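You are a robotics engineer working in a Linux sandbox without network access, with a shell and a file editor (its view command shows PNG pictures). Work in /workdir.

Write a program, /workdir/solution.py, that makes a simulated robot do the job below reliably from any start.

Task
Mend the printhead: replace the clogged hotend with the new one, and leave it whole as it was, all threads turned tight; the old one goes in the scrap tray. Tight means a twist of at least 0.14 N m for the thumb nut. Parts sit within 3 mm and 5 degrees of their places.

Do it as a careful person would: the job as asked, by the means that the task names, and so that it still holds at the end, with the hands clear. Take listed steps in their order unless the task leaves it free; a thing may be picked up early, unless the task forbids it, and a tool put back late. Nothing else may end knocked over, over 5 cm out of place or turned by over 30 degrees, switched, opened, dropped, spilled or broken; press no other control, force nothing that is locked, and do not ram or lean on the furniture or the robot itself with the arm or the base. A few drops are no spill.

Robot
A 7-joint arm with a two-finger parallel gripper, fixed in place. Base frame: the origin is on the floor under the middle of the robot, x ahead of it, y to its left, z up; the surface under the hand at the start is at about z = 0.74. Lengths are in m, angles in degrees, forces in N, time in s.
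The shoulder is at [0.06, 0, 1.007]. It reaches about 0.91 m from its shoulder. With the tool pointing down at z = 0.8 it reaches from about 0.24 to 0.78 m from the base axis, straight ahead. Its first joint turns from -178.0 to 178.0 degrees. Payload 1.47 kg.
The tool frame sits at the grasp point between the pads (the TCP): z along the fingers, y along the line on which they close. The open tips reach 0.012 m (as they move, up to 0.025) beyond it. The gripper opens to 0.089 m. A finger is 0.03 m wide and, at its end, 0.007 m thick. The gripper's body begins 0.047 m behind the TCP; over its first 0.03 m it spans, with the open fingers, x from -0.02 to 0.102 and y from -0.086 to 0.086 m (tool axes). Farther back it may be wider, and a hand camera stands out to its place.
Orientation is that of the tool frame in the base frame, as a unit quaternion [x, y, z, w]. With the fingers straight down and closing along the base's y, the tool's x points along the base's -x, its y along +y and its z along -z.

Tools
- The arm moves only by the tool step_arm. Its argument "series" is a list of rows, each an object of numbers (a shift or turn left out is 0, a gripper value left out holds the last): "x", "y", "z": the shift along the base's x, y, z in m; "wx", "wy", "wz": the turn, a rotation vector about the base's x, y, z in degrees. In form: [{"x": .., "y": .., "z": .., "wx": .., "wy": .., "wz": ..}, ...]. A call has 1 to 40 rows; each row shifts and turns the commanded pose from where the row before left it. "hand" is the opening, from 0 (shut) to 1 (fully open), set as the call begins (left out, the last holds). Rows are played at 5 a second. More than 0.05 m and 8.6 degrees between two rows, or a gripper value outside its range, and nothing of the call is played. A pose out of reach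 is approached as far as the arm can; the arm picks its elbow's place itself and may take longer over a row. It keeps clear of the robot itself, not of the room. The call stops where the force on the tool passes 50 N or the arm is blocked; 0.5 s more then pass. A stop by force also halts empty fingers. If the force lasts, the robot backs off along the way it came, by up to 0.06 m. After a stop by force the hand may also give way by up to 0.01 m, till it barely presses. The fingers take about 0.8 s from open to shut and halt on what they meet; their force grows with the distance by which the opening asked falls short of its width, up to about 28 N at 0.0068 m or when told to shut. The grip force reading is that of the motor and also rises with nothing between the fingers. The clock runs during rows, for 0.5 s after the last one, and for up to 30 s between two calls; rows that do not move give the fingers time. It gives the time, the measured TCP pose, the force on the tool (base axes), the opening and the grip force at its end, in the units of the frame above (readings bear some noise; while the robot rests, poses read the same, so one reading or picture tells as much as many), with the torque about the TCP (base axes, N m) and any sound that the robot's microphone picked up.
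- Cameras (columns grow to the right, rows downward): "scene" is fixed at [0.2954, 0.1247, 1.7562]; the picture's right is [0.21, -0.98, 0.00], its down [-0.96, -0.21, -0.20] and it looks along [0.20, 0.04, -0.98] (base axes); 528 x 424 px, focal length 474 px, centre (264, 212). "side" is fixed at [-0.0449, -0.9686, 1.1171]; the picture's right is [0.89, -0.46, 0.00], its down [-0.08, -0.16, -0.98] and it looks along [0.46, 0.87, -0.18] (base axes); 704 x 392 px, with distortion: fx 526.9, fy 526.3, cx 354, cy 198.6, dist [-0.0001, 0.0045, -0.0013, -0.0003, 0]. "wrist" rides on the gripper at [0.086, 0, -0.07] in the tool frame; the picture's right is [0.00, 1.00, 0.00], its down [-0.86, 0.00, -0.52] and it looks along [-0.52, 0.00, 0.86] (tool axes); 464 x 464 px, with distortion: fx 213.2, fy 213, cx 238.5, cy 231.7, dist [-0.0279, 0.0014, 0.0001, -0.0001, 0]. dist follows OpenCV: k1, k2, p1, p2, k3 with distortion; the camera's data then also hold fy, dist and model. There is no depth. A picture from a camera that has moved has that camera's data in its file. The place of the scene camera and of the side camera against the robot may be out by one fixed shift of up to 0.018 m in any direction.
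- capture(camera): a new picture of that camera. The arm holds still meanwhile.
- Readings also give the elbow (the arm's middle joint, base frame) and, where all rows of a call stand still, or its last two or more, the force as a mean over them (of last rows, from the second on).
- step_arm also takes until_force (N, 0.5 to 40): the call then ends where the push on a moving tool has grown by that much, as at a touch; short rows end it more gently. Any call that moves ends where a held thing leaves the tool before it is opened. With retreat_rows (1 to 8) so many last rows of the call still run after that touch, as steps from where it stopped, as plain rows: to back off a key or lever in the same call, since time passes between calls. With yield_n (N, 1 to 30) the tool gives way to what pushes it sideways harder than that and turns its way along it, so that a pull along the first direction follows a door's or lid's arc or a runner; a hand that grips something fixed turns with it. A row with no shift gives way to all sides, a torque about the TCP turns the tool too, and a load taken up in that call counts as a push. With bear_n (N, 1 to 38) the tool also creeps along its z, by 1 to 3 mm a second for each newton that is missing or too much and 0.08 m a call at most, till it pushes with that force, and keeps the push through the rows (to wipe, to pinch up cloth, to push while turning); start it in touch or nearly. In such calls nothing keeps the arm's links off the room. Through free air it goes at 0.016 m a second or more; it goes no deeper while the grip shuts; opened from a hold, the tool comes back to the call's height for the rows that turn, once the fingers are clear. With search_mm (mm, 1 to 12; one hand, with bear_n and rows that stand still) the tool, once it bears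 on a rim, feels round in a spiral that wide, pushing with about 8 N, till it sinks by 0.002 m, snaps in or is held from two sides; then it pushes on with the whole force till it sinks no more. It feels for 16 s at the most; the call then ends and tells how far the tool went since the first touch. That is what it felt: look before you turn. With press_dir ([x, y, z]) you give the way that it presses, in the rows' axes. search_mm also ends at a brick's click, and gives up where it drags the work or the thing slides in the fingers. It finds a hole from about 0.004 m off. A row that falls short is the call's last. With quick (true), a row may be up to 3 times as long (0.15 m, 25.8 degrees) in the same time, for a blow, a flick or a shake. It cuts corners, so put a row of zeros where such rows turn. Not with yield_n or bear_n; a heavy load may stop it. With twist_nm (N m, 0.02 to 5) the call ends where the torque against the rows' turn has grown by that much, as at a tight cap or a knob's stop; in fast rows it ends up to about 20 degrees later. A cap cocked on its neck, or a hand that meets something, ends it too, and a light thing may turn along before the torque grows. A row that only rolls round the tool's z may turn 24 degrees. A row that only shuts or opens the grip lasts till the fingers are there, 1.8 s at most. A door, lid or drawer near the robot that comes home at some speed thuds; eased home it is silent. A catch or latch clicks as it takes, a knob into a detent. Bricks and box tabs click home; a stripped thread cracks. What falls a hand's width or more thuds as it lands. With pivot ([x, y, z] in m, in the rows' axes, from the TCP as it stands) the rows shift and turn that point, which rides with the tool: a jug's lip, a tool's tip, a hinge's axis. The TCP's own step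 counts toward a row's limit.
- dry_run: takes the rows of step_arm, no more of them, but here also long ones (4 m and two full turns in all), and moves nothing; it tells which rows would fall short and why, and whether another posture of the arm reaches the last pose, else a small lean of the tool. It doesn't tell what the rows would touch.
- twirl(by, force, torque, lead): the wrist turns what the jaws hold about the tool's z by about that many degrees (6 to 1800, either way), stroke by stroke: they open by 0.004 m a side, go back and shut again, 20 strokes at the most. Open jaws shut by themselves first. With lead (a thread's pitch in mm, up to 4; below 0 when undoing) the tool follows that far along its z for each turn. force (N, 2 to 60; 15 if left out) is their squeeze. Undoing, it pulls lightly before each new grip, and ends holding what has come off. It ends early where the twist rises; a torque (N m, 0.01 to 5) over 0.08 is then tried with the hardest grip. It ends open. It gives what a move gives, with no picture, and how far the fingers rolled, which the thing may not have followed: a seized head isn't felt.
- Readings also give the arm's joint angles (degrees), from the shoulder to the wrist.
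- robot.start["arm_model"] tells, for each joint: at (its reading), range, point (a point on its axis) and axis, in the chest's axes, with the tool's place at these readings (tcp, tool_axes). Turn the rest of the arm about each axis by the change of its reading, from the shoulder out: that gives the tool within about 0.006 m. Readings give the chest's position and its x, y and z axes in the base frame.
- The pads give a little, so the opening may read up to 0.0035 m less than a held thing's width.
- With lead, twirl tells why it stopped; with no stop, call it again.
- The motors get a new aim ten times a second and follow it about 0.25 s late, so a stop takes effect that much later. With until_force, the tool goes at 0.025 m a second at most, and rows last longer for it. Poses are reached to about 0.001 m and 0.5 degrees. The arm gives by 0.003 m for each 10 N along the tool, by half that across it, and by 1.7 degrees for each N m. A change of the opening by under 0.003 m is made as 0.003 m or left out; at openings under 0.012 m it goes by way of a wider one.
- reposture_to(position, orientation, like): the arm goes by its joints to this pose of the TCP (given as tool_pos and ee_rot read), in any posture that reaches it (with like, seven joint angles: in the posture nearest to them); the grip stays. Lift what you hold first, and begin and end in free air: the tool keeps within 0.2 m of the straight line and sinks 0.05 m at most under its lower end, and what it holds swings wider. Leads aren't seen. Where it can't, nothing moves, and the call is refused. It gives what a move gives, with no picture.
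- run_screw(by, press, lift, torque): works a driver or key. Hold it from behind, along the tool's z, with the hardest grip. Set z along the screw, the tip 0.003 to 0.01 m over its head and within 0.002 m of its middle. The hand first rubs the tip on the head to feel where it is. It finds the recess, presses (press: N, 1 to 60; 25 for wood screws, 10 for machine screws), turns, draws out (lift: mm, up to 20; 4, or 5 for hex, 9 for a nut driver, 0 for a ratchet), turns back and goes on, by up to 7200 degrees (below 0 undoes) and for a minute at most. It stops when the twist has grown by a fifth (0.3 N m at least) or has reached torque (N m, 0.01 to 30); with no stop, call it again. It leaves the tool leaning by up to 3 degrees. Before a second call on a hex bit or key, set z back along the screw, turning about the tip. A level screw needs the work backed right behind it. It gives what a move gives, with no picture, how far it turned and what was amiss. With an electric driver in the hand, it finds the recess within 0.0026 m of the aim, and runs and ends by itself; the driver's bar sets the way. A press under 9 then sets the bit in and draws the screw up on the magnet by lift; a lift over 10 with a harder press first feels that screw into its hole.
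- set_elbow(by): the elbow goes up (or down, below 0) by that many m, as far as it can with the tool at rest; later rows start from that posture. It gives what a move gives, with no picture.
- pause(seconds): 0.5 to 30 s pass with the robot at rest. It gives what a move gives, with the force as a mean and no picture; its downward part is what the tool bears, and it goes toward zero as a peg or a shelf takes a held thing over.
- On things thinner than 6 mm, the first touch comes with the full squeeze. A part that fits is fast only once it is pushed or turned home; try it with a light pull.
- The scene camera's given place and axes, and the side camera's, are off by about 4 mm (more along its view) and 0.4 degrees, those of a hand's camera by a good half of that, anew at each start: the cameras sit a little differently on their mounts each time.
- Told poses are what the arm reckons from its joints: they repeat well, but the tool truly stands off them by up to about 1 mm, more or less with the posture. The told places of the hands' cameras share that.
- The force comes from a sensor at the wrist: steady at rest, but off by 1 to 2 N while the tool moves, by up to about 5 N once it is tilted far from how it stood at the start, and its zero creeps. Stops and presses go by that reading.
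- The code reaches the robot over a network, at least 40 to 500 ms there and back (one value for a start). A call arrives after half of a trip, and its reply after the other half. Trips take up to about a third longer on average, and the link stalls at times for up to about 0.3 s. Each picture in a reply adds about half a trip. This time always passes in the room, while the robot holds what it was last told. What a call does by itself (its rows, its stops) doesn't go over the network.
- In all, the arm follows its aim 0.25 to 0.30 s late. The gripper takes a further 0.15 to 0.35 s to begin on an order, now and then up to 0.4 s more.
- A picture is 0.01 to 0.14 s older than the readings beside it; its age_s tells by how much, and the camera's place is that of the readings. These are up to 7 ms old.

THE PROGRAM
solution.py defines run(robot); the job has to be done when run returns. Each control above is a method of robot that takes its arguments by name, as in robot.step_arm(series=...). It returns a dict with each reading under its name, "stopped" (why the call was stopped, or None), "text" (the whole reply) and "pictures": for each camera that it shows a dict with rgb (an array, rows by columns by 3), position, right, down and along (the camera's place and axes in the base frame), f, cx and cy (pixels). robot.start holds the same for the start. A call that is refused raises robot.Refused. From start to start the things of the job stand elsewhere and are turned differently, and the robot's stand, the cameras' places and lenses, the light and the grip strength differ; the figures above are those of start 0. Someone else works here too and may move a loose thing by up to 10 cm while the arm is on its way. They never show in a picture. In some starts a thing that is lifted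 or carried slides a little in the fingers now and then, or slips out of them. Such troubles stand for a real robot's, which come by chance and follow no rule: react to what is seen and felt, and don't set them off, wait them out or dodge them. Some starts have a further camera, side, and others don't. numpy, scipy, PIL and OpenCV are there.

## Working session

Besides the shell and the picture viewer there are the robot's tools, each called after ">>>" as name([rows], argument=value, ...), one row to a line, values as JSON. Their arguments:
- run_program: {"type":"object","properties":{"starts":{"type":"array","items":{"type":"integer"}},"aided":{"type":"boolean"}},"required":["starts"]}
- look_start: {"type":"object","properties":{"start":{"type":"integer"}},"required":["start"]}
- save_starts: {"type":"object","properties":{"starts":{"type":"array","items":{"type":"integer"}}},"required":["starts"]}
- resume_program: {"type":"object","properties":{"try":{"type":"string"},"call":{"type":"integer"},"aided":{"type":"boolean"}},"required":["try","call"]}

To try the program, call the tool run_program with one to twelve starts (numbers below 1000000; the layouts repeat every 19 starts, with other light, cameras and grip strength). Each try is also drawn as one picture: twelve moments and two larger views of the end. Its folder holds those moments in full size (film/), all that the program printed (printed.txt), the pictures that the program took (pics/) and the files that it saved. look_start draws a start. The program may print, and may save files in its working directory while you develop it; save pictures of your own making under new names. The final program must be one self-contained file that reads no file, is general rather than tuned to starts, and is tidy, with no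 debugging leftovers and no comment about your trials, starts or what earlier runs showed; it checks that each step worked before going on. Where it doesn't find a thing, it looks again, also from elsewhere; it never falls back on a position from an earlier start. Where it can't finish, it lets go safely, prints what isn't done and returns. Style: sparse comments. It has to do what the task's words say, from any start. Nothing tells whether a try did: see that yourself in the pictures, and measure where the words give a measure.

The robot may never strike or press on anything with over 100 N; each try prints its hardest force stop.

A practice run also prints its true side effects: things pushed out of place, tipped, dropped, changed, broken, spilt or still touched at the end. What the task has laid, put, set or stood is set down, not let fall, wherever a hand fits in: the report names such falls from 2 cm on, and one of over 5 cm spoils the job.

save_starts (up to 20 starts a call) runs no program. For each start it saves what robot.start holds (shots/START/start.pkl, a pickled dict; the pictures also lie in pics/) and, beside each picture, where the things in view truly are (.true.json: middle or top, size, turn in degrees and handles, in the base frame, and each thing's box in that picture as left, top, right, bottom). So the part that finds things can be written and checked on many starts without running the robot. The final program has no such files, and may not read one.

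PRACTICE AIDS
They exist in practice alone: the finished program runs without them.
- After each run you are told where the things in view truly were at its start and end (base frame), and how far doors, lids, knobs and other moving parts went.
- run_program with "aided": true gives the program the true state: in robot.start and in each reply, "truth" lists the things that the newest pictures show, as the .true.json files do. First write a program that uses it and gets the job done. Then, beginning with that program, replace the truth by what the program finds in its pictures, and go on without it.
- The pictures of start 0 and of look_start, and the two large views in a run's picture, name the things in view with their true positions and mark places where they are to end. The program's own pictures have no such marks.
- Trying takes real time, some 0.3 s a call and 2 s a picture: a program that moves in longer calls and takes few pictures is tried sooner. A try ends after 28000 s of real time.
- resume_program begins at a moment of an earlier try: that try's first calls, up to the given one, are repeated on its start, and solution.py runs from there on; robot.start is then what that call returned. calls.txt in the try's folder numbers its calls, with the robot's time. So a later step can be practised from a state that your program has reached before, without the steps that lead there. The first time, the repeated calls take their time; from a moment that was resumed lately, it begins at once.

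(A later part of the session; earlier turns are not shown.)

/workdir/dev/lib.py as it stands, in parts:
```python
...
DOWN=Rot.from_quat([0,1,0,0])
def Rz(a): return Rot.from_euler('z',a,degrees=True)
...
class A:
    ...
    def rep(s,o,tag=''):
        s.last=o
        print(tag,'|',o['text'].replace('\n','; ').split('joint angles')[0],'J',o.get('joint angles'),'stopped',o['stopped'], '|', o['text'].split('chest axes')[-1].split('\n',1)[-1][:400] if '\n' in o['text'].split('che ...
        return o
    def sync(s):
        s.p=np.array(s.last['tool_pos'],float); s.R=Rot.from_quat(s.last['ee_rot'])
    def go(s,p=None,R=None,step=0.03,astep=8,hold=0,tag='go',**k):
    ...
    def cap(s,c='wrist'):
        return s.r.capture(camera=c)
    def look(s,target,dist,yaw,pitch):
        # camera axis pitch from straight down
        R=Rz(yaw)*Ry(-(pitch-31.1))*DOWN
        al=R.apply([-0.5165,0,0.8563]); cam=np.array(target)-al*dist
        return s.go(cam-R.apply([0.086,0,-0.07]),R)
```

>>> run_program(starts=[0], aided=true)

```text
start 0: the program ran to its end; ended at 38 s after 17 calls; force stops 0; side effects: none; picture: runs/002_start0/film.png
truly, at the start (base frame, m): new hotend middle [0.481, 0.26, 0.748], turned 40.0 degrees; head cover middle [0.59, 0.126, 0.792], turned -90.0 degrees; clogged hotend middle [0.59, 0.115, 0.778], turned -90.0 degrees; scrap tray top [0.62, -0.15, 0.744], turned 90.0 degrees; scrap tray middle [0.62, -0.15, 0.751], turned -90.0 degrees; leaflet middle [0.789, 0.255, 0.873], turned -87.0 degrees; small pad middle [0.58, 0.39, 0.742], turned -90.0 degrees
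truly, at the end (base frame, m): new hotend middle [0.481, 0.26, 0.748], turned 40.0 degrees; head cover middle [0.59, 0.126, 0.792], turned -90.0 degrees; clogged hotend middle [0.59, 0.115, 0.778], turned -90.0 degrees; scrap tray top [0.62, -0.15, 0.744], turned 90.0 degrees; small pad middle [0.58, 0.39, 0.742], turned -90.0 degrees; leaflet middle [0.789, 0.255, 0.873], turned -87.0 degrees; scrap tray middle [0.62, -0.15, 0.751], turned -90.0 degrees
 16.4; tool_pos: [0.6937, 0.3786, 0.9135]; ee_rot: [-0.001, 0.987, 0.0, 0.162]; force: [-0.4, -0.3, -0.3]; wrist_torque: [0.04, -0.07, 0.0]; grip_width: 0.0888; grip_force: 0.2;  J [44.5, 48.1, -18.9, 62.8, 4.5, 54.8, -148.5] stopped None | 
go | t: 19.6; tool_pos: [0.5005, 0.1996, 0.9497]; ee_rot: [-0.001, 1.0, 0.001, -0.001]; force: [-0.4, 0.1, 0.1]; wrist_torque: [0.0, -0.05, 0.0]; grip_width: 0.0888; grip_force: 0.0;  J [42.6, 3.8, -18.7, 115.6, 1.6, 60.8, -156.9] stopped None | 
go | t: 21.2; tool_pos: [0.5703, 0.1496, 0.8692]; ee_rot: [0.0, 1.0, 0.001, -0.001]; force: [-0.5, -0.2, -0.3]; wrist_torque: [0.02, -0.08, -0.01]; grip_width: 0.0888; grip_force: 0.1;  J [37.7, 19.4, -23.3, 110.5, 9.8, 52.0, -170.5] stopped None | 
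go | t: 22.2; tool_pos: [0.5906, 0.1255, 0.8392]; ee_rot: [-0.001, 1.0, 0.002, -0.001]; force: [-0.3, -0.1, 0.2]; wrist_torque: [0.01, -0.05, 0.0]; grip_width: 0.0888; grip_force: 0.0;  J [33.5, 24.6, -22.4, 108.6, 12.4, 49.2, -175.2] stopped None | 
go | t: 24.6; tool_pos: [0.5908, 0.1247, 0.8459]; ee_rot: [-0.438, 0.899, 0.0, 0.0]; force: [-0.3, 0.6, 0.0]; wrist_torque: [-0.04, -0.06, 0.0]; grip_width: 0.0888; grip_force: 0.1;  J [-45.9, 90.6, 102.7, 102.4, -87.9, 102.5, -175.4] stopped None | 
go | t: 29.2; tool_pos: [0.5904, 0.1248, 0.8455]; ee_rot: [0.81, 0.586, 0.0, 0.001]; force: [-0.4, -0.2, -0.4]; wrist_torque: [0.03, -0.05, 0.0]; grip_width: 0.0888; grip_force: 0.1;  J [-46.3, 89.7, 101.9, 102.6, -87.1, 101.5, -15.2] stopped None | 
go | t: 32.1; tool_pos: [0.4818, 0.2591, 0.8659]; ee_rot: [0.241, 0.971, 0.001, 0.0]; force: [-0.2, -0.1, -0.1]; wrist_torque: [0.03, -0.03, -0.01]; grip_width: 0.0888; grip_force: 0.2;  J [-34.8, 89.8, 105.3, 113.2, -83.7, 103.9, -72.9] stopped None | 
go | t: 33.3; tool_pos: [0.4814, 0.2588, 0.7808]; ee_rot: [0.243, 0.97, 0.0, -0.001]; force: [-0.1, 0.2, 0.2]; wrist_torque: [-0.02, -0.01, 0.0]; grip_width: 0.0888; grip_force: 0.0;  J [-37.0, 95.6, 96.0, 116.2, -92.3, 97.8, -73.1] stopped None | 
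go | t: 35.3; tool_pos: [0.4811, 0.2591, 0.7803]; ee_rot: [0.629, 0.777, 0.0, 0.0]; force: [-0.3, 0.2, -0.1]; wrist_torque: [-0.02, -0.04, -0.01]; grip_width: 0.0888; grip_force: 0.1;  J [-37.0, 95.5, 95.9, 116.3, -92.3, 97.7, -23.1] stopped None | 
go | t: 38.4; tool_pos: [0.4817, 0.2594, 0.7803]; ee_rot: [-0.105, 0.994, 0.001, -0.001]; force: [-0.3, 0.2, -0.1]; wrist_torque: [-0.03, -0.04, 0.0]; grip_width: 0.0888; grip_force: 0.0;  J [-37.0, 94.9, 95.6, 116.1, -91.9, 97.1, -113.4] stopped None |
```

```bash
cd /workdir; ls runs/002_start0 runs/002_start0/pics | head -80; head -c 2500 runs/002_start0/printed.txt; cat runs/002_start0/calls.txt | head -20
```

```text
runs/002_start0:
calls.txt
film
film.png
pics
printed.txt
solution.py

runs/002_start0/pics:
000_scene.json
000_scene.png
000_side.json
000_side.png
000_wrist.json
000_wrist.png
['Refused', 'start']
go | t: 2.0; tool_pos: [0.5001, 0.25, 1.0001]; ee_rot: [0.001, 1.0, -0.001, 0.0]; force: [-0.3, 0.1, 0.2]; wrist_torque: [-0.02, -0.05, 0.01]; grip_width: 0.0888; grip_force: 0.0;  J [58.1, 6.7, -30.1, 104.4, 3.5, 69.9, -152.9] stopped None | 
dict_keys(['stopped', 'text', 't', 'tool_pos', 'ee_rot', 'force', 'wrist_torque', 'grip_width', 'grip_force', 'joint angles', 'elbow', "joints allow a turn about the tool's z of", 'chest position', 'chest axes', 'truth', 'pictures']) dict_keys([])
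go | t: 3.9; tool_pos: [0.6556, 0.2538, 0.9957]; ee_rot: [0.001, 0.969, 0.001, 0.247]; force: [-0.6, 0.2, 0.2]; wrist_torque: [-0.04, -0.08, -0.03]; grip_width: 0.0888; grip_force: 0.0;  J [56.3, 19.2, -34.2, 101.7, -2.4, 36.2, -152.3] stopped None | 
go | t: 5.9; tool_pos: [0.7471, 0.3793, 0.9907]; ee_rot: [0.002, 0.964, 0.001, 0.265]; force: [-0.2, 0.2, -0.5]; wrist_torque: [-0.03, -0.06, -0.02]; grip_width: 0.0888; grip_force: 0.1;  J [44.9, 51.7, -25.5, 50.8, 4.5, 53.7, -148.4] stopped None | 
go | t: 7.7; tool_pos: [0.7465, 0.2541, 0.9911]; ee_rot: [0.002, 0.964, 0.002, 0.266]; force: [-0.2, 0.2, 0.3]; wrist_torque: [-0.03, -0.02, -0.04]; grip_width: 0.0888; grip_force: 0.1;  J [42.8, 35.1, -27.3, 79.9, 5.5, 39.3, -159.3] stopped None | 
go | t: 10.1; tool_pos: [0.747, 0.1313, 0.9912]; ee_rot: [0.0, 0.964, 0.001, 0.266]; force: [-0.5, 0.4, -0.1]; wrist_torque: [-0.05, -0.08, -0.04]; grip_width: 0.0888; grip_force: 0.0;  J [31.2, 26.2, -22.9, 92.5, 6.1, 33.0, -171.1] stopped None | 
go | t: 12.3; tool_pos: [0.6946, 0.1289, 0.9138]; ee_rot: [0.0, 0.987, 0.001, 0.163]; force: [-0.2, 0.2, -0.1]; wrist_torque: [-0.03, -0.04, -0.01]; grip_width: 0.0888; grip_force: 0.0;  J [29.5, 26.1, -19.7, 99.2, 7.3, 37.9, -172.0] stopped None | 
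go | t: 14.7; tool_pos: [0.694, 0.2531, 0.9136]; ee_rot: [-0.001, 0.987, 0.001, 0.163]; force: [-0.3, 0.3, -0.2]; wrist_torque: [-0.03, -0.05, -0.02]; grip_width: 0.0888; grip_force: 0.0;  J [38.8, 33.6, -19.4, 87.3, 4.6, 43.3, -158.9] stopped None | 
go | t: 16.4; tool_pos: [0.6937, 0.3786, 0.9135]; ee_rot: [-0.001, 0.987, 0.0, 0.162]; force: [-0.4, -0.3, -0.3]; wrist_torque: [0.04, -0.07, 0.0]; grip_width: 0.0888; grip_force: 0.2;  J [44.5, 48.1, -18.9, 62.8, 4.5, 54.8, -148.5] stopped None | 
go | t: 19.6; tool_pos: [0.5005, 0.1996, 0.9497]; ee_rot: [-0.001, 1.0, 0.001, -0.001]; force: [-0.4, 0.1, 0.1]; wrist_torque: [0.0, -0.05, 0.0]; grip_width: 0.0888; grip_force: 0.0;  J [42.6, 3.8, -18.7, 115.6, 1.6, 60.8, -156.9] sto1 2.0 s step_arm
2 3.9 s step_arm
3 5.9 s step_arm
4 7.7 s step_arm
5 10.1 s step_arm
6 12.3 s step_arm
7 14.7 s step_arm
8 16.4 s step_arm
9 19.6 s step_arm
10 21.2 s step_arm
11 22.2 s step_arm
12 24.6 s step_arm
13 29.2 s step_arm
14 32.1 s step_arm
15 33.3 s step_arm
16 35.3 s step_arm
17 38.4 s step_arm
```

View /workdir/runs/002_start0/film.png

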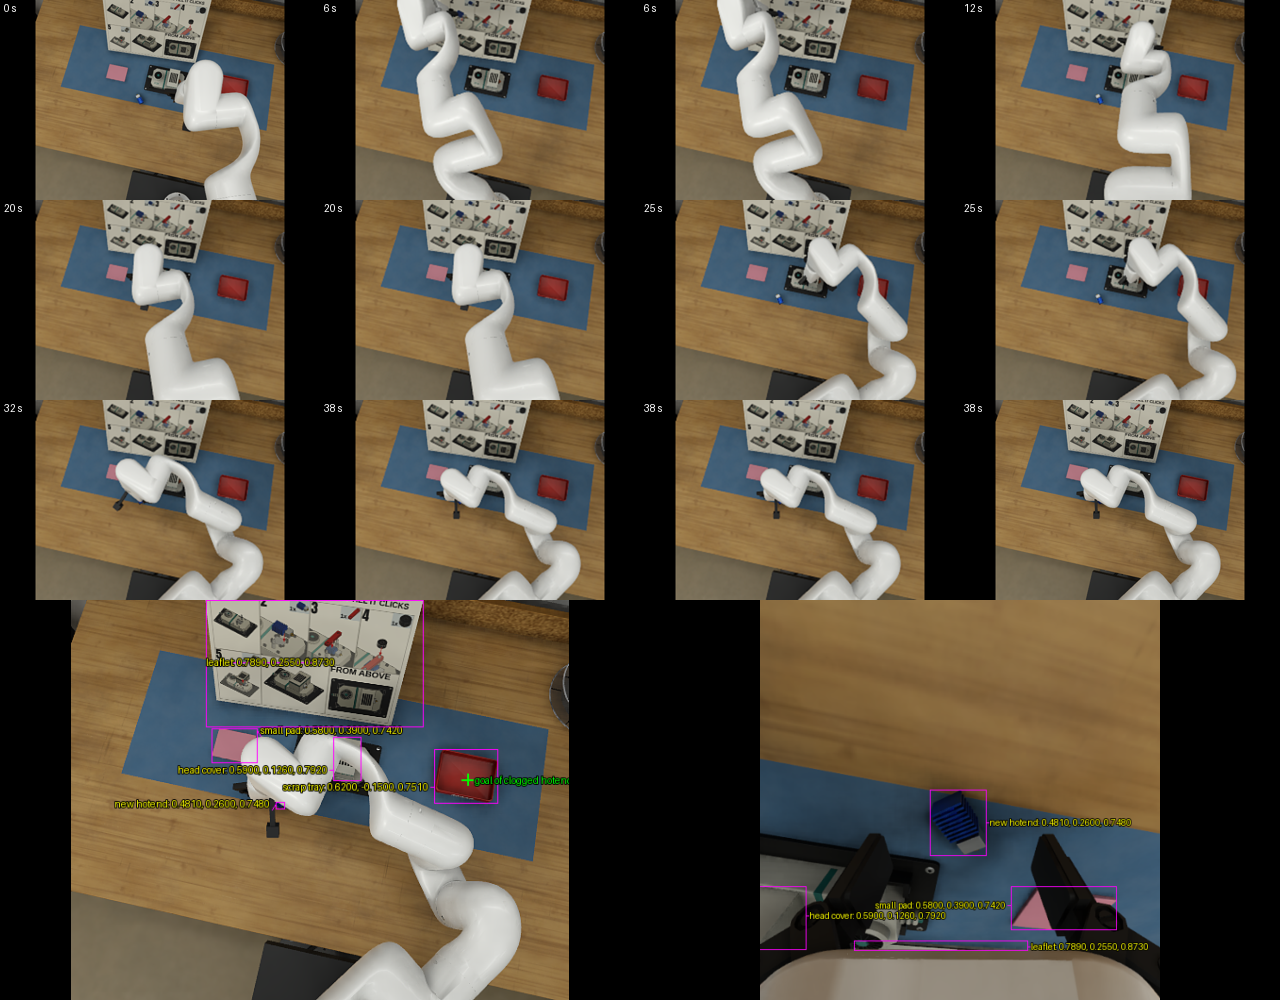

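```bash
cd /workdir; cat > solution.py <<'EOF'
import sys; sys.path.insert(0,'/workdir/dev')
from lib import *
def run(robot):
    a=A(robot)
    o=a.go([0.5,0.25,1.0]); print(o['text'])
    a.look([0.78,0.255,0.88],0.27,0,60); o=a.cap(); print(o['text'], o.keys())
    for y in (0.38,0.255,0.13):
        a.look([0.80,y,0.92],0.165,0,62); a.cap()
    for y in (0.13,0.255,0.38):
        a.look([0.735,y,0.83],0.17,0,50); a.cap()
    a.go([0.5,0.2,0.95],DOWN)
    a.go([0.57,0.15,0.87],DOWN); a.cap()
    a.go([0.61,0.126,0.84],DOWN); a.cap()
    a.go([0.59,0.11,0.84],Rz(-90)*DOWN); a.cap()
    a.go([0.58,0.126,0.84],Rz(-180)*DOWN); a.cap()
    a.go([0.59,0.14,0.84],Rz(-270)*DOWN); a.cap()
    a.go([0.481,0.26,0.87],Rz(-230)*DOWN)
    a.go([0.481,0.26,0.785]); a.cap()
    a.go([0.481,0.26,0.785],Rz(-140)*DOWN); a.cap()
    a.go([0.481,0.26,0.785],Rz(-50)*DOWN); a.cap()
    a.go([0.481,0.26,0.785],Rz(20)*DOWN); a.cap()
EOF
```

```text
(no output)
```

>>> run_program(starts=[0], aided=true)

```text
start 0: the program ran to its end; ended at 45 s after 35 calls; force stops 0; side effects: none; picture: runs/003_start0/film.png
truly, at the start (base frame, m): new hotend middle [0.481, 0.26, 0.748], turned 40.0 degrees; head cover middle [0.59, 0.126, 0.792], turned -90.0 degrees; clogged hotend middle [0.59, 0.115, 0.778], turned -90.0 degrees; scrap tray top [0.62, -0.15, 0.744], turned 90.0 degrees; scrap tray middle [0.62, -0.15, 0.751], turned -90.0 degrees; leaflet middle [0.789, 0.255, 0.873], turned -87.0 degrees; small pad middle [0.58, 0.39, 0.742], turned -90.0 degrees
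truly, at the end (base frame, m): new hotend middle [0.481, 0.26, 0.748], turned 40.0 degrees; head cover middle [0.59, 0.126, 0.792], turned -90.0 degrees; clogged hotend middle [0.59, 0.115, 0.778], turned -90.0 degrees; scrap tray top [0.62, -0.15, 0.744], turned 90.0 degrees; small pad middle [0.58, 0.39, 0.742], turned -90.0 degrees; leaflet middle [0.789, 0.255, 0.873], turned -87.0 degrees; scrap tray middle [0.62, -0.15, 0.751], turned -90.0 degrees
5] stopped None | 
go | t: 21.7; tool_pos: [0.5701, 0.1495, 0.8692]; ee_rot: [0.0, 1.0, 0.001, 0.0]; force: [-0.3, -0.1, -0.4]; wrist_torque: [0.01, -0.05, 0.0]; grip_width: 0.0888; grip_force: 0.1;  J [35.9, 19.0, -21.3, 110.8, 8.8, 51.7, -169.8] stopped None | 
go | t: 23.0; tool_pos: [0.61, 0.1256, 0.8396]; ee_rot: [-0.001, 1.0, 0.002, 0.0]; force: [0.1, 0.0, 0.7]; wrist_torque: [0.0, 0.01, 0.01]; grip_width: 0.0888; grip_force: 0.1;  J [30.4, 27.5, -20.0, 103.7, 12.0, 50.8, -175.2] stopped None | 
go | t: 26.2; tool_pos: [0.589, 0.1095, 0.8391]; ee_rot: [0.707, 0.707, 0.002, 0.0]; force: [-0.2, -0.2, 0.0]; wrist_torque: [0.04, -0.03, 0.0]; grip_width: 0.0888; grip_force: 0.0;  J [45.7, 27.0, -37.6, 109.7, 21.4, 50.1, -92.8] stopped None | 
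go | t: 29.4; tool_pos: [0.5803, 0.1259, 0.8398]; ee_rot: [1.0, -0.003, 0.001, -0.001]; force: [-0.3, -0.1, -0.1]; wrist_torque: [0.0, -0.05, 0.0]; grip_width: 0.0888; grip_force: 0.2;  J [61.4, 33.2, -54.1, 110.0, 33.4, 53.9, -8.6] stopped None | 
go | t: 32.6; tool_pos: [0.5904, 0.1393, 0.8398]; ee_rot: [-0.706, 0.708, -0.001, 0.001]; force: [-0.2, -0.2, -0.2]; wrist_torque: [0.03, -0.03, 0.0]; grip_width: 0.0888; grip_force: 0.1;  J [69.2, 45.8, -66.6, 105.1, 47.7, 62.8, 74.5] stopped None | 
go | t: 34.6; tool_pos: [0.481, 0.2592, 0.8698]; ee_rot: [0.905, -0.425, 0.001, -0.001]; force: [0.4, -0.1, 0.1]; wrist_torque: [0.01, 0.04, -0.01]; grip_width: 0.0888; grip_force: 0.1;  J [97.4, 31.9, -72.7, 117.9, 36.8, 57.3, 55.9] stopped None | 
go | t: 36.0; tool_pos: [0.4804, 0.2595, 0.7838]; ee_rot: [0.905, -0.425, 0.0, -0.001]; force: [0.1, 0.3, 0.1]; wrist_torque: [-0.02, 0.02, 0.0]; grip_width: 0.0888; grip_force: 0.2;  J [87.7, 38.8, -59.4, 120.0, 46.3, 48.2, 50.3] stopped None | 
go | t: 39.3; tool_pos: [0.4812, 0.2593, 0.7845]; ee_rot: [0.939, 0.343, 0.001, 0.002]; force: [-0.4, 0.1, -0.2]; wrist_torque: [-0.02, -0.05, 0.0]; grip_width: 0.0888; grip_force: 0.1;  J [75.2, 29.2, -44.7, 121.4, 31.0, 41.3, -30.0] stopped None | 
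go | t: 42.5; tool_pos: [0.48, 0.2594, 0.7844]; ee_rot: [0.42, 0.907, -0.001, 0.0]; force: [-0.3, -0.2, 0.0]; wrist_torque: [0.03, -0.03, -0.01]; grip_width: 0.0888; grip_force: 0.1;  J [59.5, 23.7, -28.1, 122.5, 17.7, 37.8, -111.1] stopped None | 
go | t: 45.1; tool_pos: [0.4806, 0.2595, 0.7845]; ee_rot: [-0.175, 0.985, 0.0, 0.0]; force: [-0.5, 0.2, -0.1]; wrist_torque: [-0.03, -0.07, 0.0]; grip_width: 0.0888; grip_force: 0.1;  J [46.3, 21.6, -14.7, 122.8, 9.1, 36.5, -174.9] stopped None |
```

```bash
cd /workdir; ls runs/003_start0/pics | grep png; head -c 2500 runs/003_start0/printed.txt; cat > dev/mont.py <<'EOF'
import sys,glob
from PIL import Image, ImageDraw
def mont(files,out,cols=2,scale=2,crop=None):
    ims=[Image.open(f).convert('RGB') for f in files]
    if crop: ims=[i.crop(crop) for i in ims]
    ims=[i.resize((int(i.width*scale),int(i.height*scale)),Image.BICUBIC) for i in ims]
    w=max(i.width for i in ims);h=max(i.height for i in ims)
    W=Image.new('RGB',(w*min(cols,len(ims)),h*((len(ims)+cols-1)//cols)))
    for k,i in enumerate(ims):
        ImageDraw.Draw(i).text((3,3),files[k].split('/')[-1],fill=(255,255,0))
        W.paste(i,((k%cols)*w,(k//cols)*h))
    W.save(out)
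if __name__=='__main__':
    run=sys.argv[1]; ids=sys.argv[2].split(','); cols=int(sys.argv[3]); sc=float(sys.argv[4])
    crop=tuple(map(int,sys.argv[5].split(','))) if len(sys.argv)>5 else None
    d=glob.glob(f'/workdir/runs/{run}*')[0]
    allp=sorted(glob.glob(d+'/pics/*_wrist.png'))
    fs=allp if ids==['all'] else [allp[int(i)] for i in ids]
    mont(fs,'/workdir/pics/v.png',cols,sc,crop)
EOF
python3 dev/mont.py 003 1,2,3,4,5,6,7 3 1.3
```

```text
000_scene.png
000_side.png
000_wrist.png
003_wrist.png
006_wrist.png
008_wrist.png
010_wrist.png
013_wrist.png
015_wrist.png
017_wrist.png
021_wrist.png
023_wrist.png
026_wrist.png
028_wrist.png
031_wrist.png
034_wrist.png
037_wrist.png
039_wrist.png
042_wrist.png
go | t: 2.0; tool_pos: [0.5001, 0.25, 1.0001]; ee_rot: [0.001, 1.0, -0.001, 0.0]; force: [-0.3, 0.1, 0.2]; wrist_torque: [-0.02, -0.05, 0.01]; grip_width: 0.0888; grip_force: 0.0;  J [58.1, 6.7, -30.1, 104.4, 3.5, 69.9, -152.9] stopped None | 
t: 2.0
tool_pos: [0.5001, 0.25, 1.0001]
ee_rot: [0.001, 1.0, -0.001, 0.0]
force: [-0.3, 0.1, 0.2]
wrist_torque: [-0.02, -0.05, 0.01]
grip_width: 0.0888
grip_force: 0.0
joint angles: [58.1, 6.7, -30.1, 104.4, 3.5, 69.9, -152.9]
elbow: [0.124, 0.0539, 1.2931]
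joints allow a turn about the tool's z of: [360.0, -20.0]
chest position: [-0.0002, -0.0, 1.007]
chest axes: [[1.0, 0.0, 0.0001], [0.0, 1.0, 0.0], [-0.0001, 0.0, 1.0]]
go | t: 3.9; tool_pos: [0.6556, 0.2538, 0.9957]; ee_rot: [0.001, 0.969, 0.001, 0.247]; force: [-0.6, 0.2, 0.2]; wrist_torque: [-0.04, -0.08, -0.03]; grip_width: 0.0888; grip_force: 0.0;  J [56.3, 19.2, -34.2, 101.7, -2.4, 36.2, -152.3] stopped None | 
taken dict_keys(['stopped', 'text', 'taken', 'truth', 'pictures'])
go | t: 6.7; tool_pos: [0.7641, 0.3794, 0.9827]; ee_rot: [0.001, 0.964, 0.001, 0.265]; force: [-0.4, 0.3, -0.2]; wrist_torque: [-0.04, -0.07, -0.04]; grip_width: 0.0888; grip_force: 0.1;  J [41.3, 58.1, -24.5, 40.1, 5.6, 57.3, -149.1] stopped None | 
go | t: 9.2; tool_pos: [0.7639, 0.2548, 0.9808]; ee_rot: [0.001, 0.964, 0.001, 0.265]; force: [-0.2, 0.2, 0.2]; wrist_torque: [-0.02, -0.02, -0.01]; grip_width: 0.0888; grip_force: 0.1;  J [40.6, 39.3, -26.5, 74.7, 7.1, 40.4, -160.4] stopped None | 
go | t: 11.2; tool_pos: [0.7638, 0.1292, 0.981]; ee_rot: [0.001, 0.964, 0.001, 0.266]; force: [-0.3, 0.2, -0.1]; wrist_torque: [-0.03, -0.04, -0.02]; grip_width: 0.0888; grip_force: 0.1;  J [27.3, 29.6, -19.4, 88.4, 5.6, 33.3, -170.9] stopped None | 
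go | t: 13.6; tool_pos: [0.7091, 0.1293, 0.9004]; ee_rot: [0.001, 0.987, 0.001, 0.163]; force: [-0.2, 0.3, -0.1]; wrist_torque: [-0.03, -0.03, -0.01]; grip_width: 0.0888; grip_force: 0.1;  J [26.0, 29.3, -16.4, 96.0, 6.3, 37.4, -171.3] stopped None | 
go | t: 15.4; tool_pos: [0.7092, 0.2547, 0.901]; ee_rot: [0.001, 0.987, 0.0, 0.163]; force: [-0.2, 0.1, -0.1]; wrist_torque: [-0.01, -0.04, -0.01]; grip_width: 0.0888; grip_force: 0.1;  J [35.8, 37.1, -16.7, 83.3, 3.5, 43.4, -158.2] stopped None | 
go | t: 17.1; tool_pos: [0.7092, 0.3795, 0.9001]; ee_rot: [0.001, 0.987, 0.0, 0.163]; force: [-0.3, 0.0, -0.1]; wrist_torque: [0.01, -0.05, 0.0]; grip_width: 0.0888; grip_force: 0.0;  J [41.6, 52.4, -16.3, 56.9, 3.1, 55.9, -148.0] stopped None | 
go | t: 20.
```

View /workdir/pics/v.png

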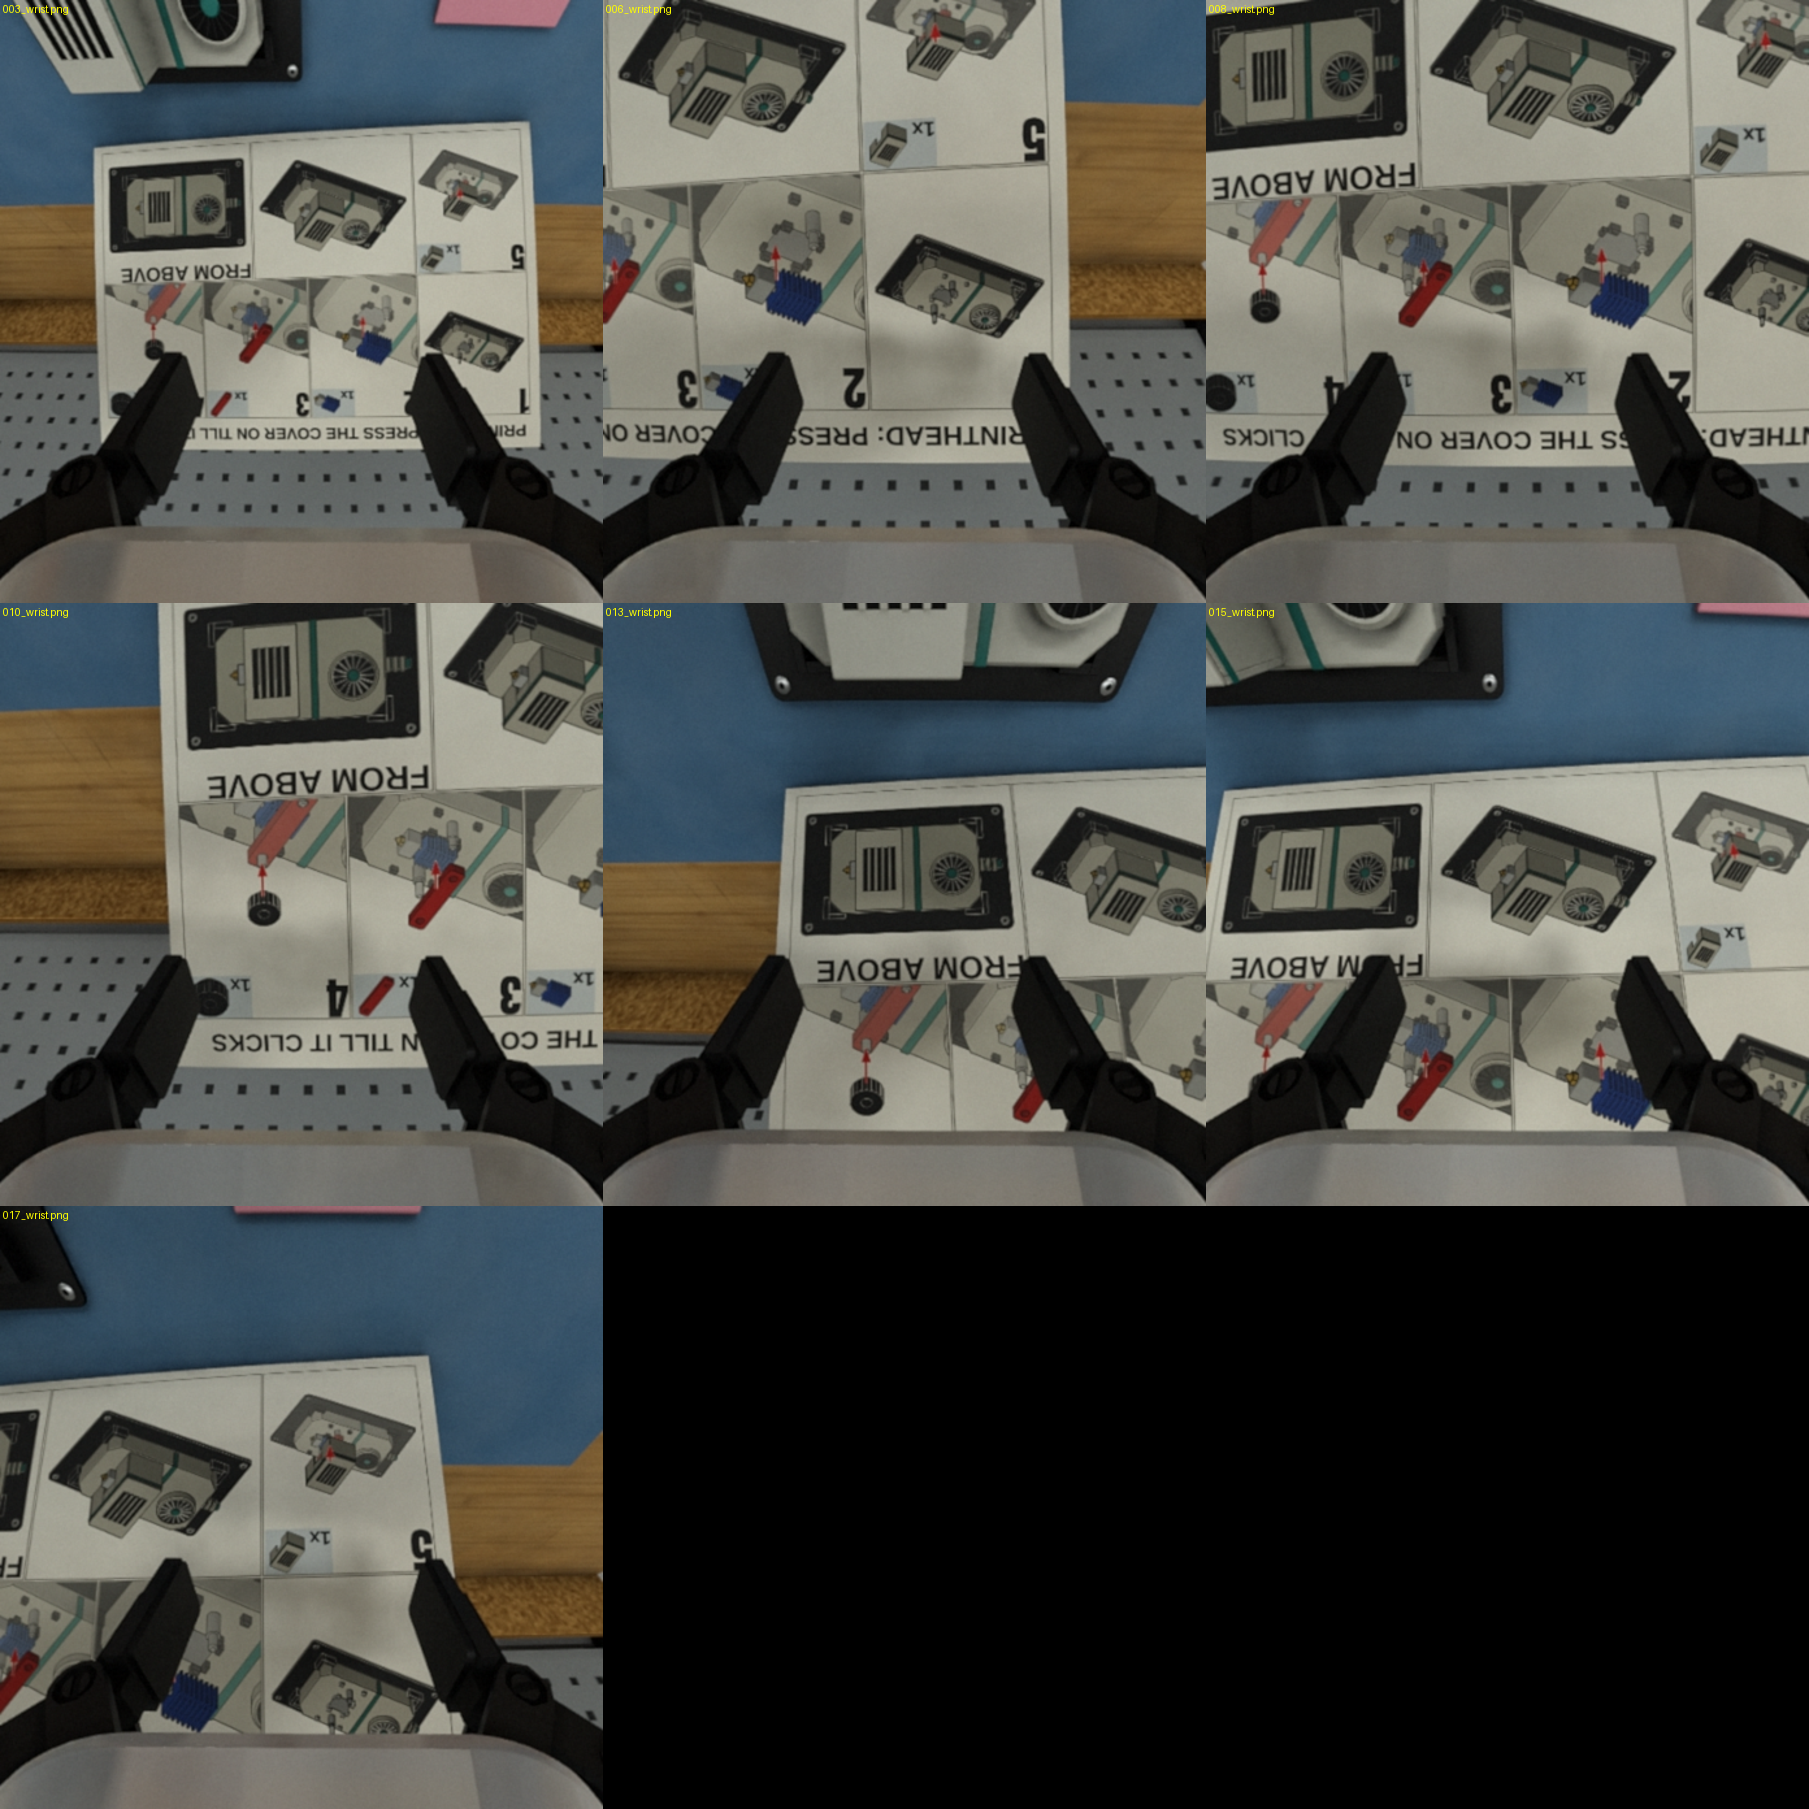

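```bash
cd /workdir; python3 -c "
from PIL import Image
a=Image.open('runs/003_start0/pics/008_wrist.png').crop((0,130,464,290)).rotate(180).resize((1392,480),Image.LANCZOS)
b=Image.open('runs/003_start0/pics/010_wrist.png').crop((120,0,464,270)).rotate(180).resize((860,675),Image.LANCZOS)
W=Image.new('RGB',(1392,1155));W.paste(a,(0,0));W.paste(b,(0,480));W.save('pics/l.png')"; python3 dev/mont.py 003 9,10,11,12,13,14,15,16 4 0.9 0,0,464,400
```

```text
(no output)
```

View /workdir/pics/l.png

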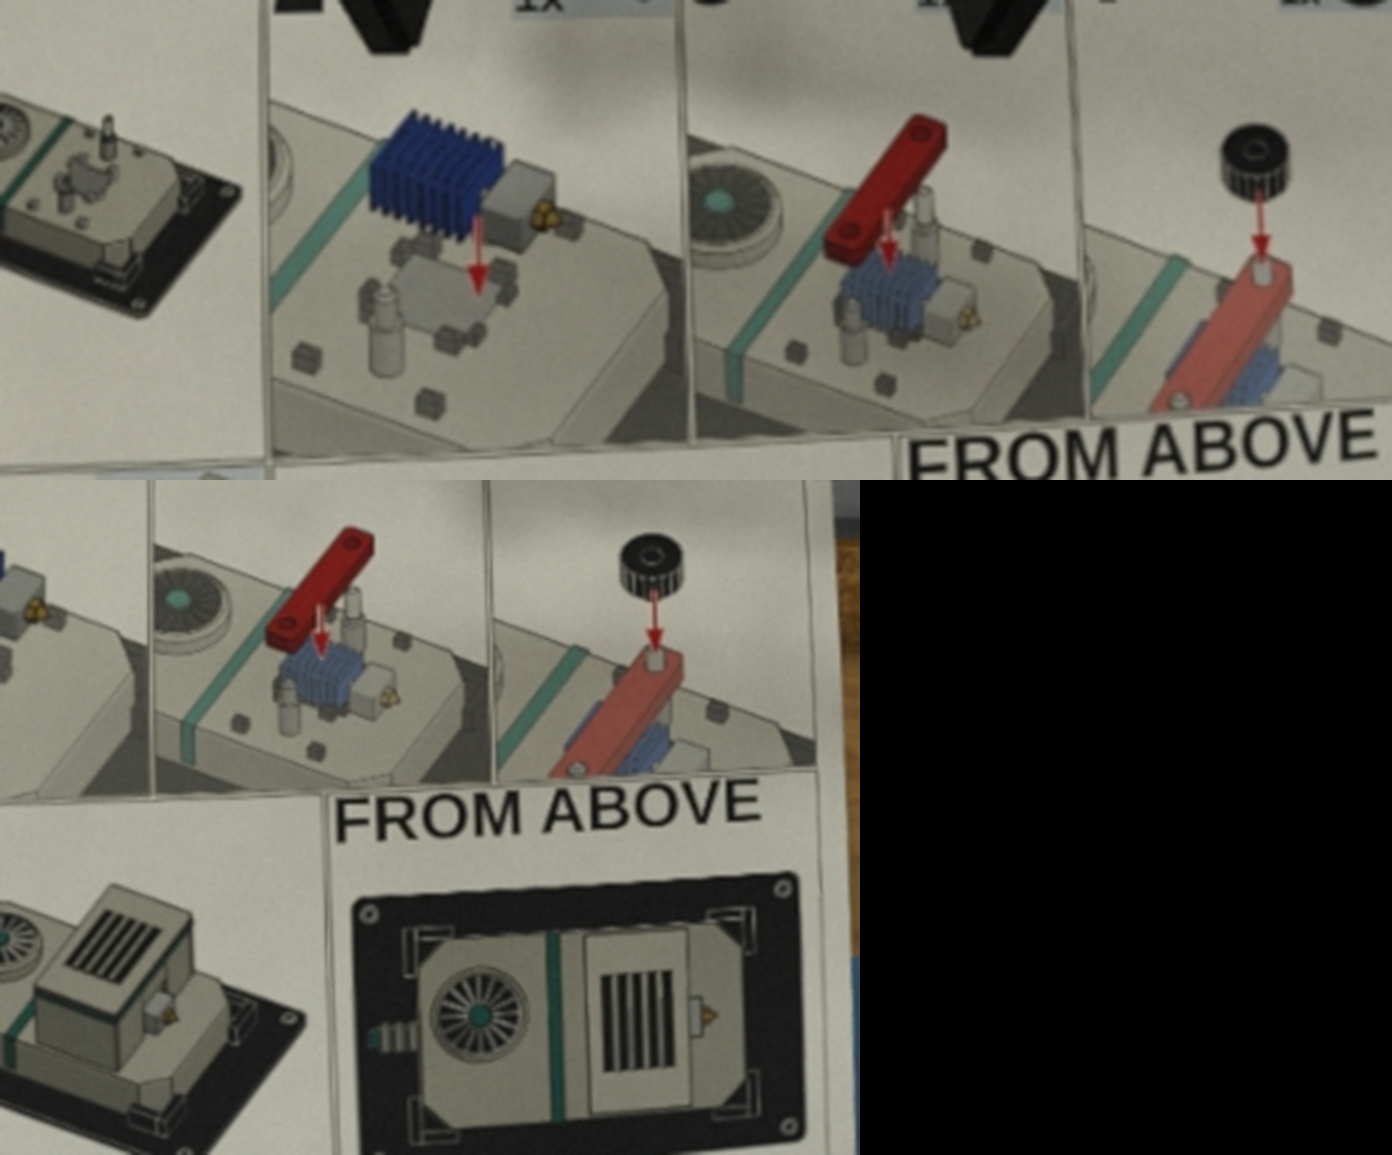

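View /workdir/pics/v.png

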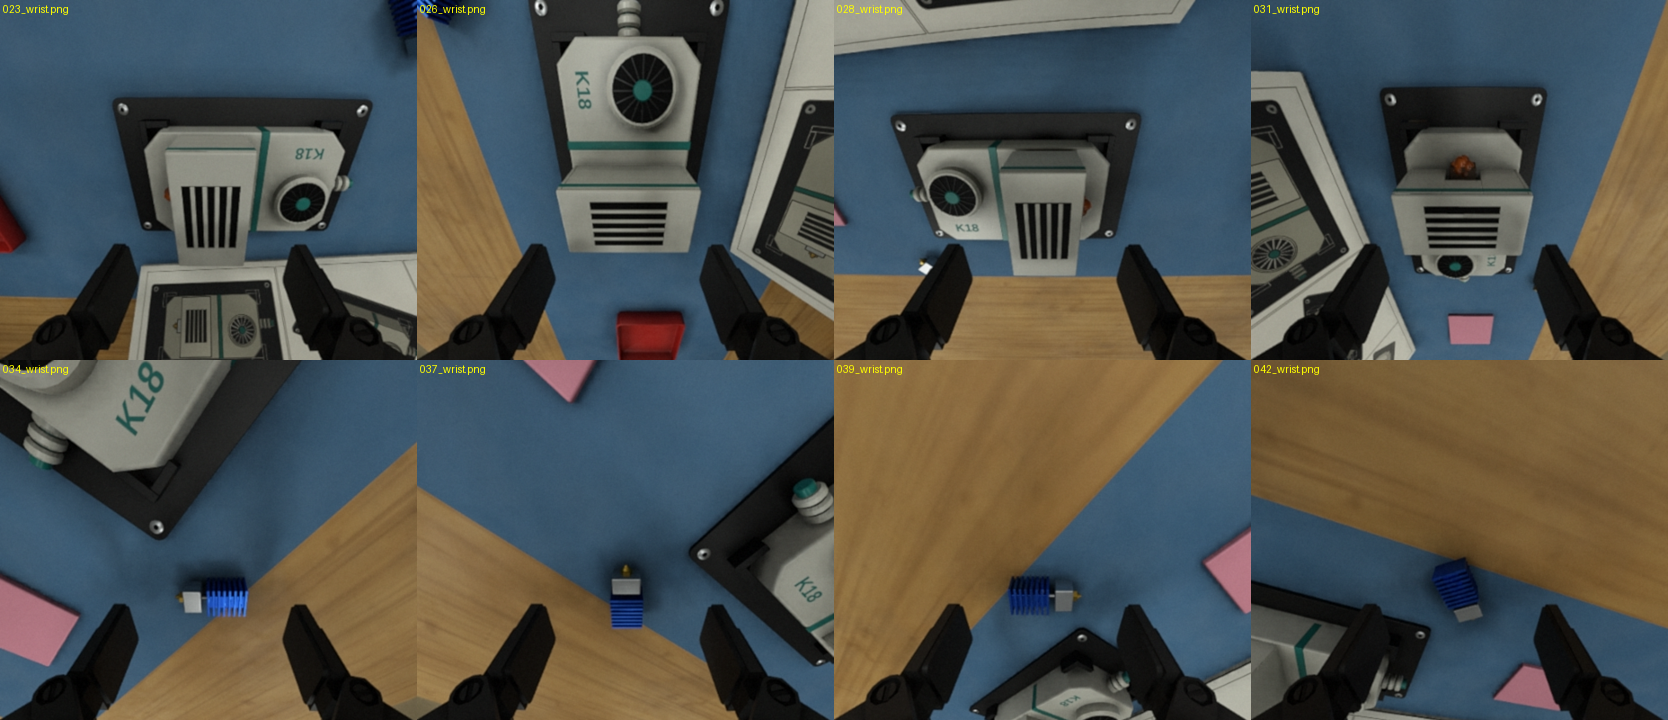

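```bash
cd /workdir; cat >> dev/lib.py <<'EOF'
def truth(o):
    for t in o.get('truth',[]): 
        if 'centre' in t and t['name'] not in('leaflet','scrap tray','small pad'): print('   T',t['name'],t['centre'],t['size'],t['yaw'],t['tilt'],t.get('foot_top_z'),{k:v for k,v in t.items() if k not in('name','centre','size','yaw','tilt','foot_top_z','box')})
def hand(a,w,n=1,tag='hand'):
    return a.rep(a.r.step_arm(series=[dict(x=0)]*n,hand=w/0.089),tag)
EOF
cat > solution.py <<'EOF'
import sys; sys.path.insert(0,'/workdir/dev')
from lib import *
def run(robot):
    a=A(robot)
    R=Rz(180)*DOWN
    a.rep(robot.reposture_to(position=[0.5,0.126,0.98],orientation=R.as_quat().tolist(),like=[15,10,0,110,0,60,15])); a.sync()
    a.go([0.59,0.126,0.86],R,hand=0.8)
    a.go([0.59,0.126,0.803],R,step=0.015)
    hand(a,0)
    truth(a.cap())
    for i in range(8):
        a.go(a.p+[0,0,0.0015],hold=2,tag='lift')
    a.go(a.p+[0,0,0.06]); truth(a.cap())
    a.go([0.44,0.05,0.87]); a.go([0.44,0.05,0.78])
    a.go([0.44,0.05,0.765],until_force=4,step=0.002); truth(a.cap())
    hand(a,0.07)
    a.go([0.44,0.05,0.87],hand=1)
    a.go([0.56,0.126,0.84]); truth(a.cap())
    a.go([0.54,0.126,0.83]); truth(a.cap())
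    a.go([0.59,0.126,0.83]); truth(a.cap())
    a.go([0.59,0.10,0.83],Rz(-90)*DOWN); a.cap()
    a.go([0.59,0.07,0.83],Rz(-90)*DOWN); a.cap()
    a.go([0.61,0.126,0.83],Rz(-10)*DOWN); a.cap()
    a.go([0.59,0.126,0.83],Rz(-140)*DOWN); a.cap()
    a.go([0.59,0.15,0.83],Rz(90)*DOWN); a.cap()
    a.go([0.59,0.18,0.83],Rz(90)*DOWN); a.cap()
EOF
```

```text
(no output)
```

>>> run_program(starts=[0], aided=true)

```text
start 0: the program ran to its end; ended at 53 s after 39 calls; force stops 0; side effects: none; picture: runs/004_start0/film.png
truly, at the start (base frame, m): new hotend middle [0.481, 0.26, 0.748], turned 40.0 degrees; head cover middle [0.59, 0.126, 0.792], turned -90.0 degrees; clogged hotend middle [0.59, 0.115, 0.778], turned -90.0 degrees; scrap tray top [0.62, -0.15, 0.744], turned 90.0 degrees; scrap tray middle [0.62, -0.15, 0.751], turned -90.0 degrees; leaflet middle [0.789, 0.255, 0.873], turned -87.0 degrees; small pad middle [0.58, 0.39, 0.742], turned -90.0 degrees
truly, at the end (base frame, m): new hotend middle [0.481, 0.26, 0.748], turned 40.0 degrees; clamp bar middle [0.59, 0.126, 0.79], turned -90.0 degrees; thumb nut middle [0.616, 0.126, 0.801], turned -90.0 degrees; head cover middle [0.44, 0.05, 0.761], turned -90.0 degrees; clogged hotend middle [0.59, 0.115, 0.778], turned -90.0 degrees; scrap tray top [0.62, -0.15, 0.744], turned 90.0 degrees; leaflet middle [0.789, 0.255, 0.873], turned -87.0 degrees; small pad middle [0.58, 0.39, 0.742], turned -90.0 degrees; scrap tray middle [0.62, -0.15, 0.751], turned -90.0 degrees
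T clamp bar [0.59, 0.126, 0.79] [0.014, 0.068, 0.008] -90.0 0 [0.786, 0.794] {}
   T thumb nut [0.616, 0.126, 0.801] [0.02, 0.02, 0.014] -90.0 0 [0.794, 0.808] {}
   T head cover [0.44, 0.05, 0.761] [0.046, 0.08, 0.043] -90.0 0 [0.74, 0.783] {}
   T clogged hotend [0.59, 0.115, 0.778] [0.048, 0.022, 0.016] -90.0 0 [0.77, 0.786] {}
go | t: 36.5; tool_pos: [0.5892, 0.1258, 0.83]; ee_rot: [1.0, -0.003, -0.002, 0.001]; force: [-0.4, 0.2, -0.1]; wrist_torque: [-0.04, -0.06, 0.0]; grip_width: 0.0888; grip_force: 0.0;  J [18.7, 23.8, -5.8, 109.4, 3.1, 47.2, 11.6] stopped None | 
   T new hotend [0.481, 0.26, 0.748] [0.048, 0.022, 0.016] 40.0 0 [0.74, 0.756] {}
   T clamp bar [0.59, 0.126, 0.79] [0.014, 0.068, 0.008] -90.0 0 [0.786, 0.794] {}
   T thumb nut [0.616, 0.126, 0.801] [0.02, 0.02, 0.014] -90.0 0 [0.794, 0.808] {}
   T head cover [0.44, 0.05, 0.761] [0.046, 0.08, 0.043] -90.0 0 [0.74, 0.783] {}
   T clogged hotend [0.59, 0.115, 0.778] [0.048, 0.022, 0.016] -90.0 0 [0.77, 0.786] {}
go | t: 39.7; tool_pos: [0.5893, 0.1008, 0.83]; ee_rot: [0.704, 0.71, 0.002, -0.002]; force: [-0.3, 0.2, 0.5]; wrist_torque: [-0.03, -0.03, 0.0]; grip_width: 0.0888; grip_force: 0.0;  J [2.2, 22.9, 9.2, 111.0, -4.5, 46.4, -76.7] stopped None | 
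go | t: 40.8; tool_pos: [0.5894, 0.0695, 0.8299]; ee_rot: [0.706, 0.708, 0.002, -0.002]; force: [-0.4, -0.2, -0.3]; wrist_torque: [0.02, -0.05, 0.01]; grip_width: 0.0888; grip_force: 0.0;  J [-0.4, 22.1, 8.4, 112.2, -4.0, 45.9, -80.1] stopped None | 
go | t: 43.8; tool_pos: [0.6091, 0.1258, 0.8299]; ee_rot: [0.086, 0.996, 0.0, -0.002]; force: [-0.4, 0.1, -0.3]; wrist_torque: [-0.01, -0.06, -0.01]; grip_width: 0.0888; grip_force: 0.0;  J [-5.8, 28.7, 21.2, 104.0, -13.0, 50.0, -148.6] stopped None | 
go | t: 48.0; tool_pos: [0.5891, 0.1265, 0.8303]; ee_rot: [0.939, 0.343, 0.004, -0.002]; force: [-0.3, 0.1, 0.0]; wrist_torque: [-0.02, -0.03, 0.0]; grip_width: 0.0888; grip_force: 0.1;  J [12.9, 23.3, 0.5, 110.1, 0.2, 46.3, -26.9] stopped None | 
go | t: 52.2; tool_pos: [0.5889, 0.1497, 0.8299]; ee_rot: [-0.707, 0.707, -0.003, 0.0]; force: [-0.4, -0.2, -0.1]; wrist_torque: [0.03, -0.05, 0.0]; grip_width: 0.0888; grip_force: 0.1;  J [35.8, 26.2, -22.0, 108.0, 12.5, 48.0, 97.5] stopped None | 
go | t: 53.2; tool_pos: [0.5896, 0.1793, 0.8302]; ee_rot: [-0.707, 0.707, -0.003, -0.001]; force: [-0.1, 0.0, -0.2]; wrist_torque: [-0.01, -0.01, 0.01]; grip_width: 0.0888; grip_force: 0.1;  J [37.7, 27.7, -21.2, 105.5, 12.4, 49.1, 100.5] stopped None |
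```

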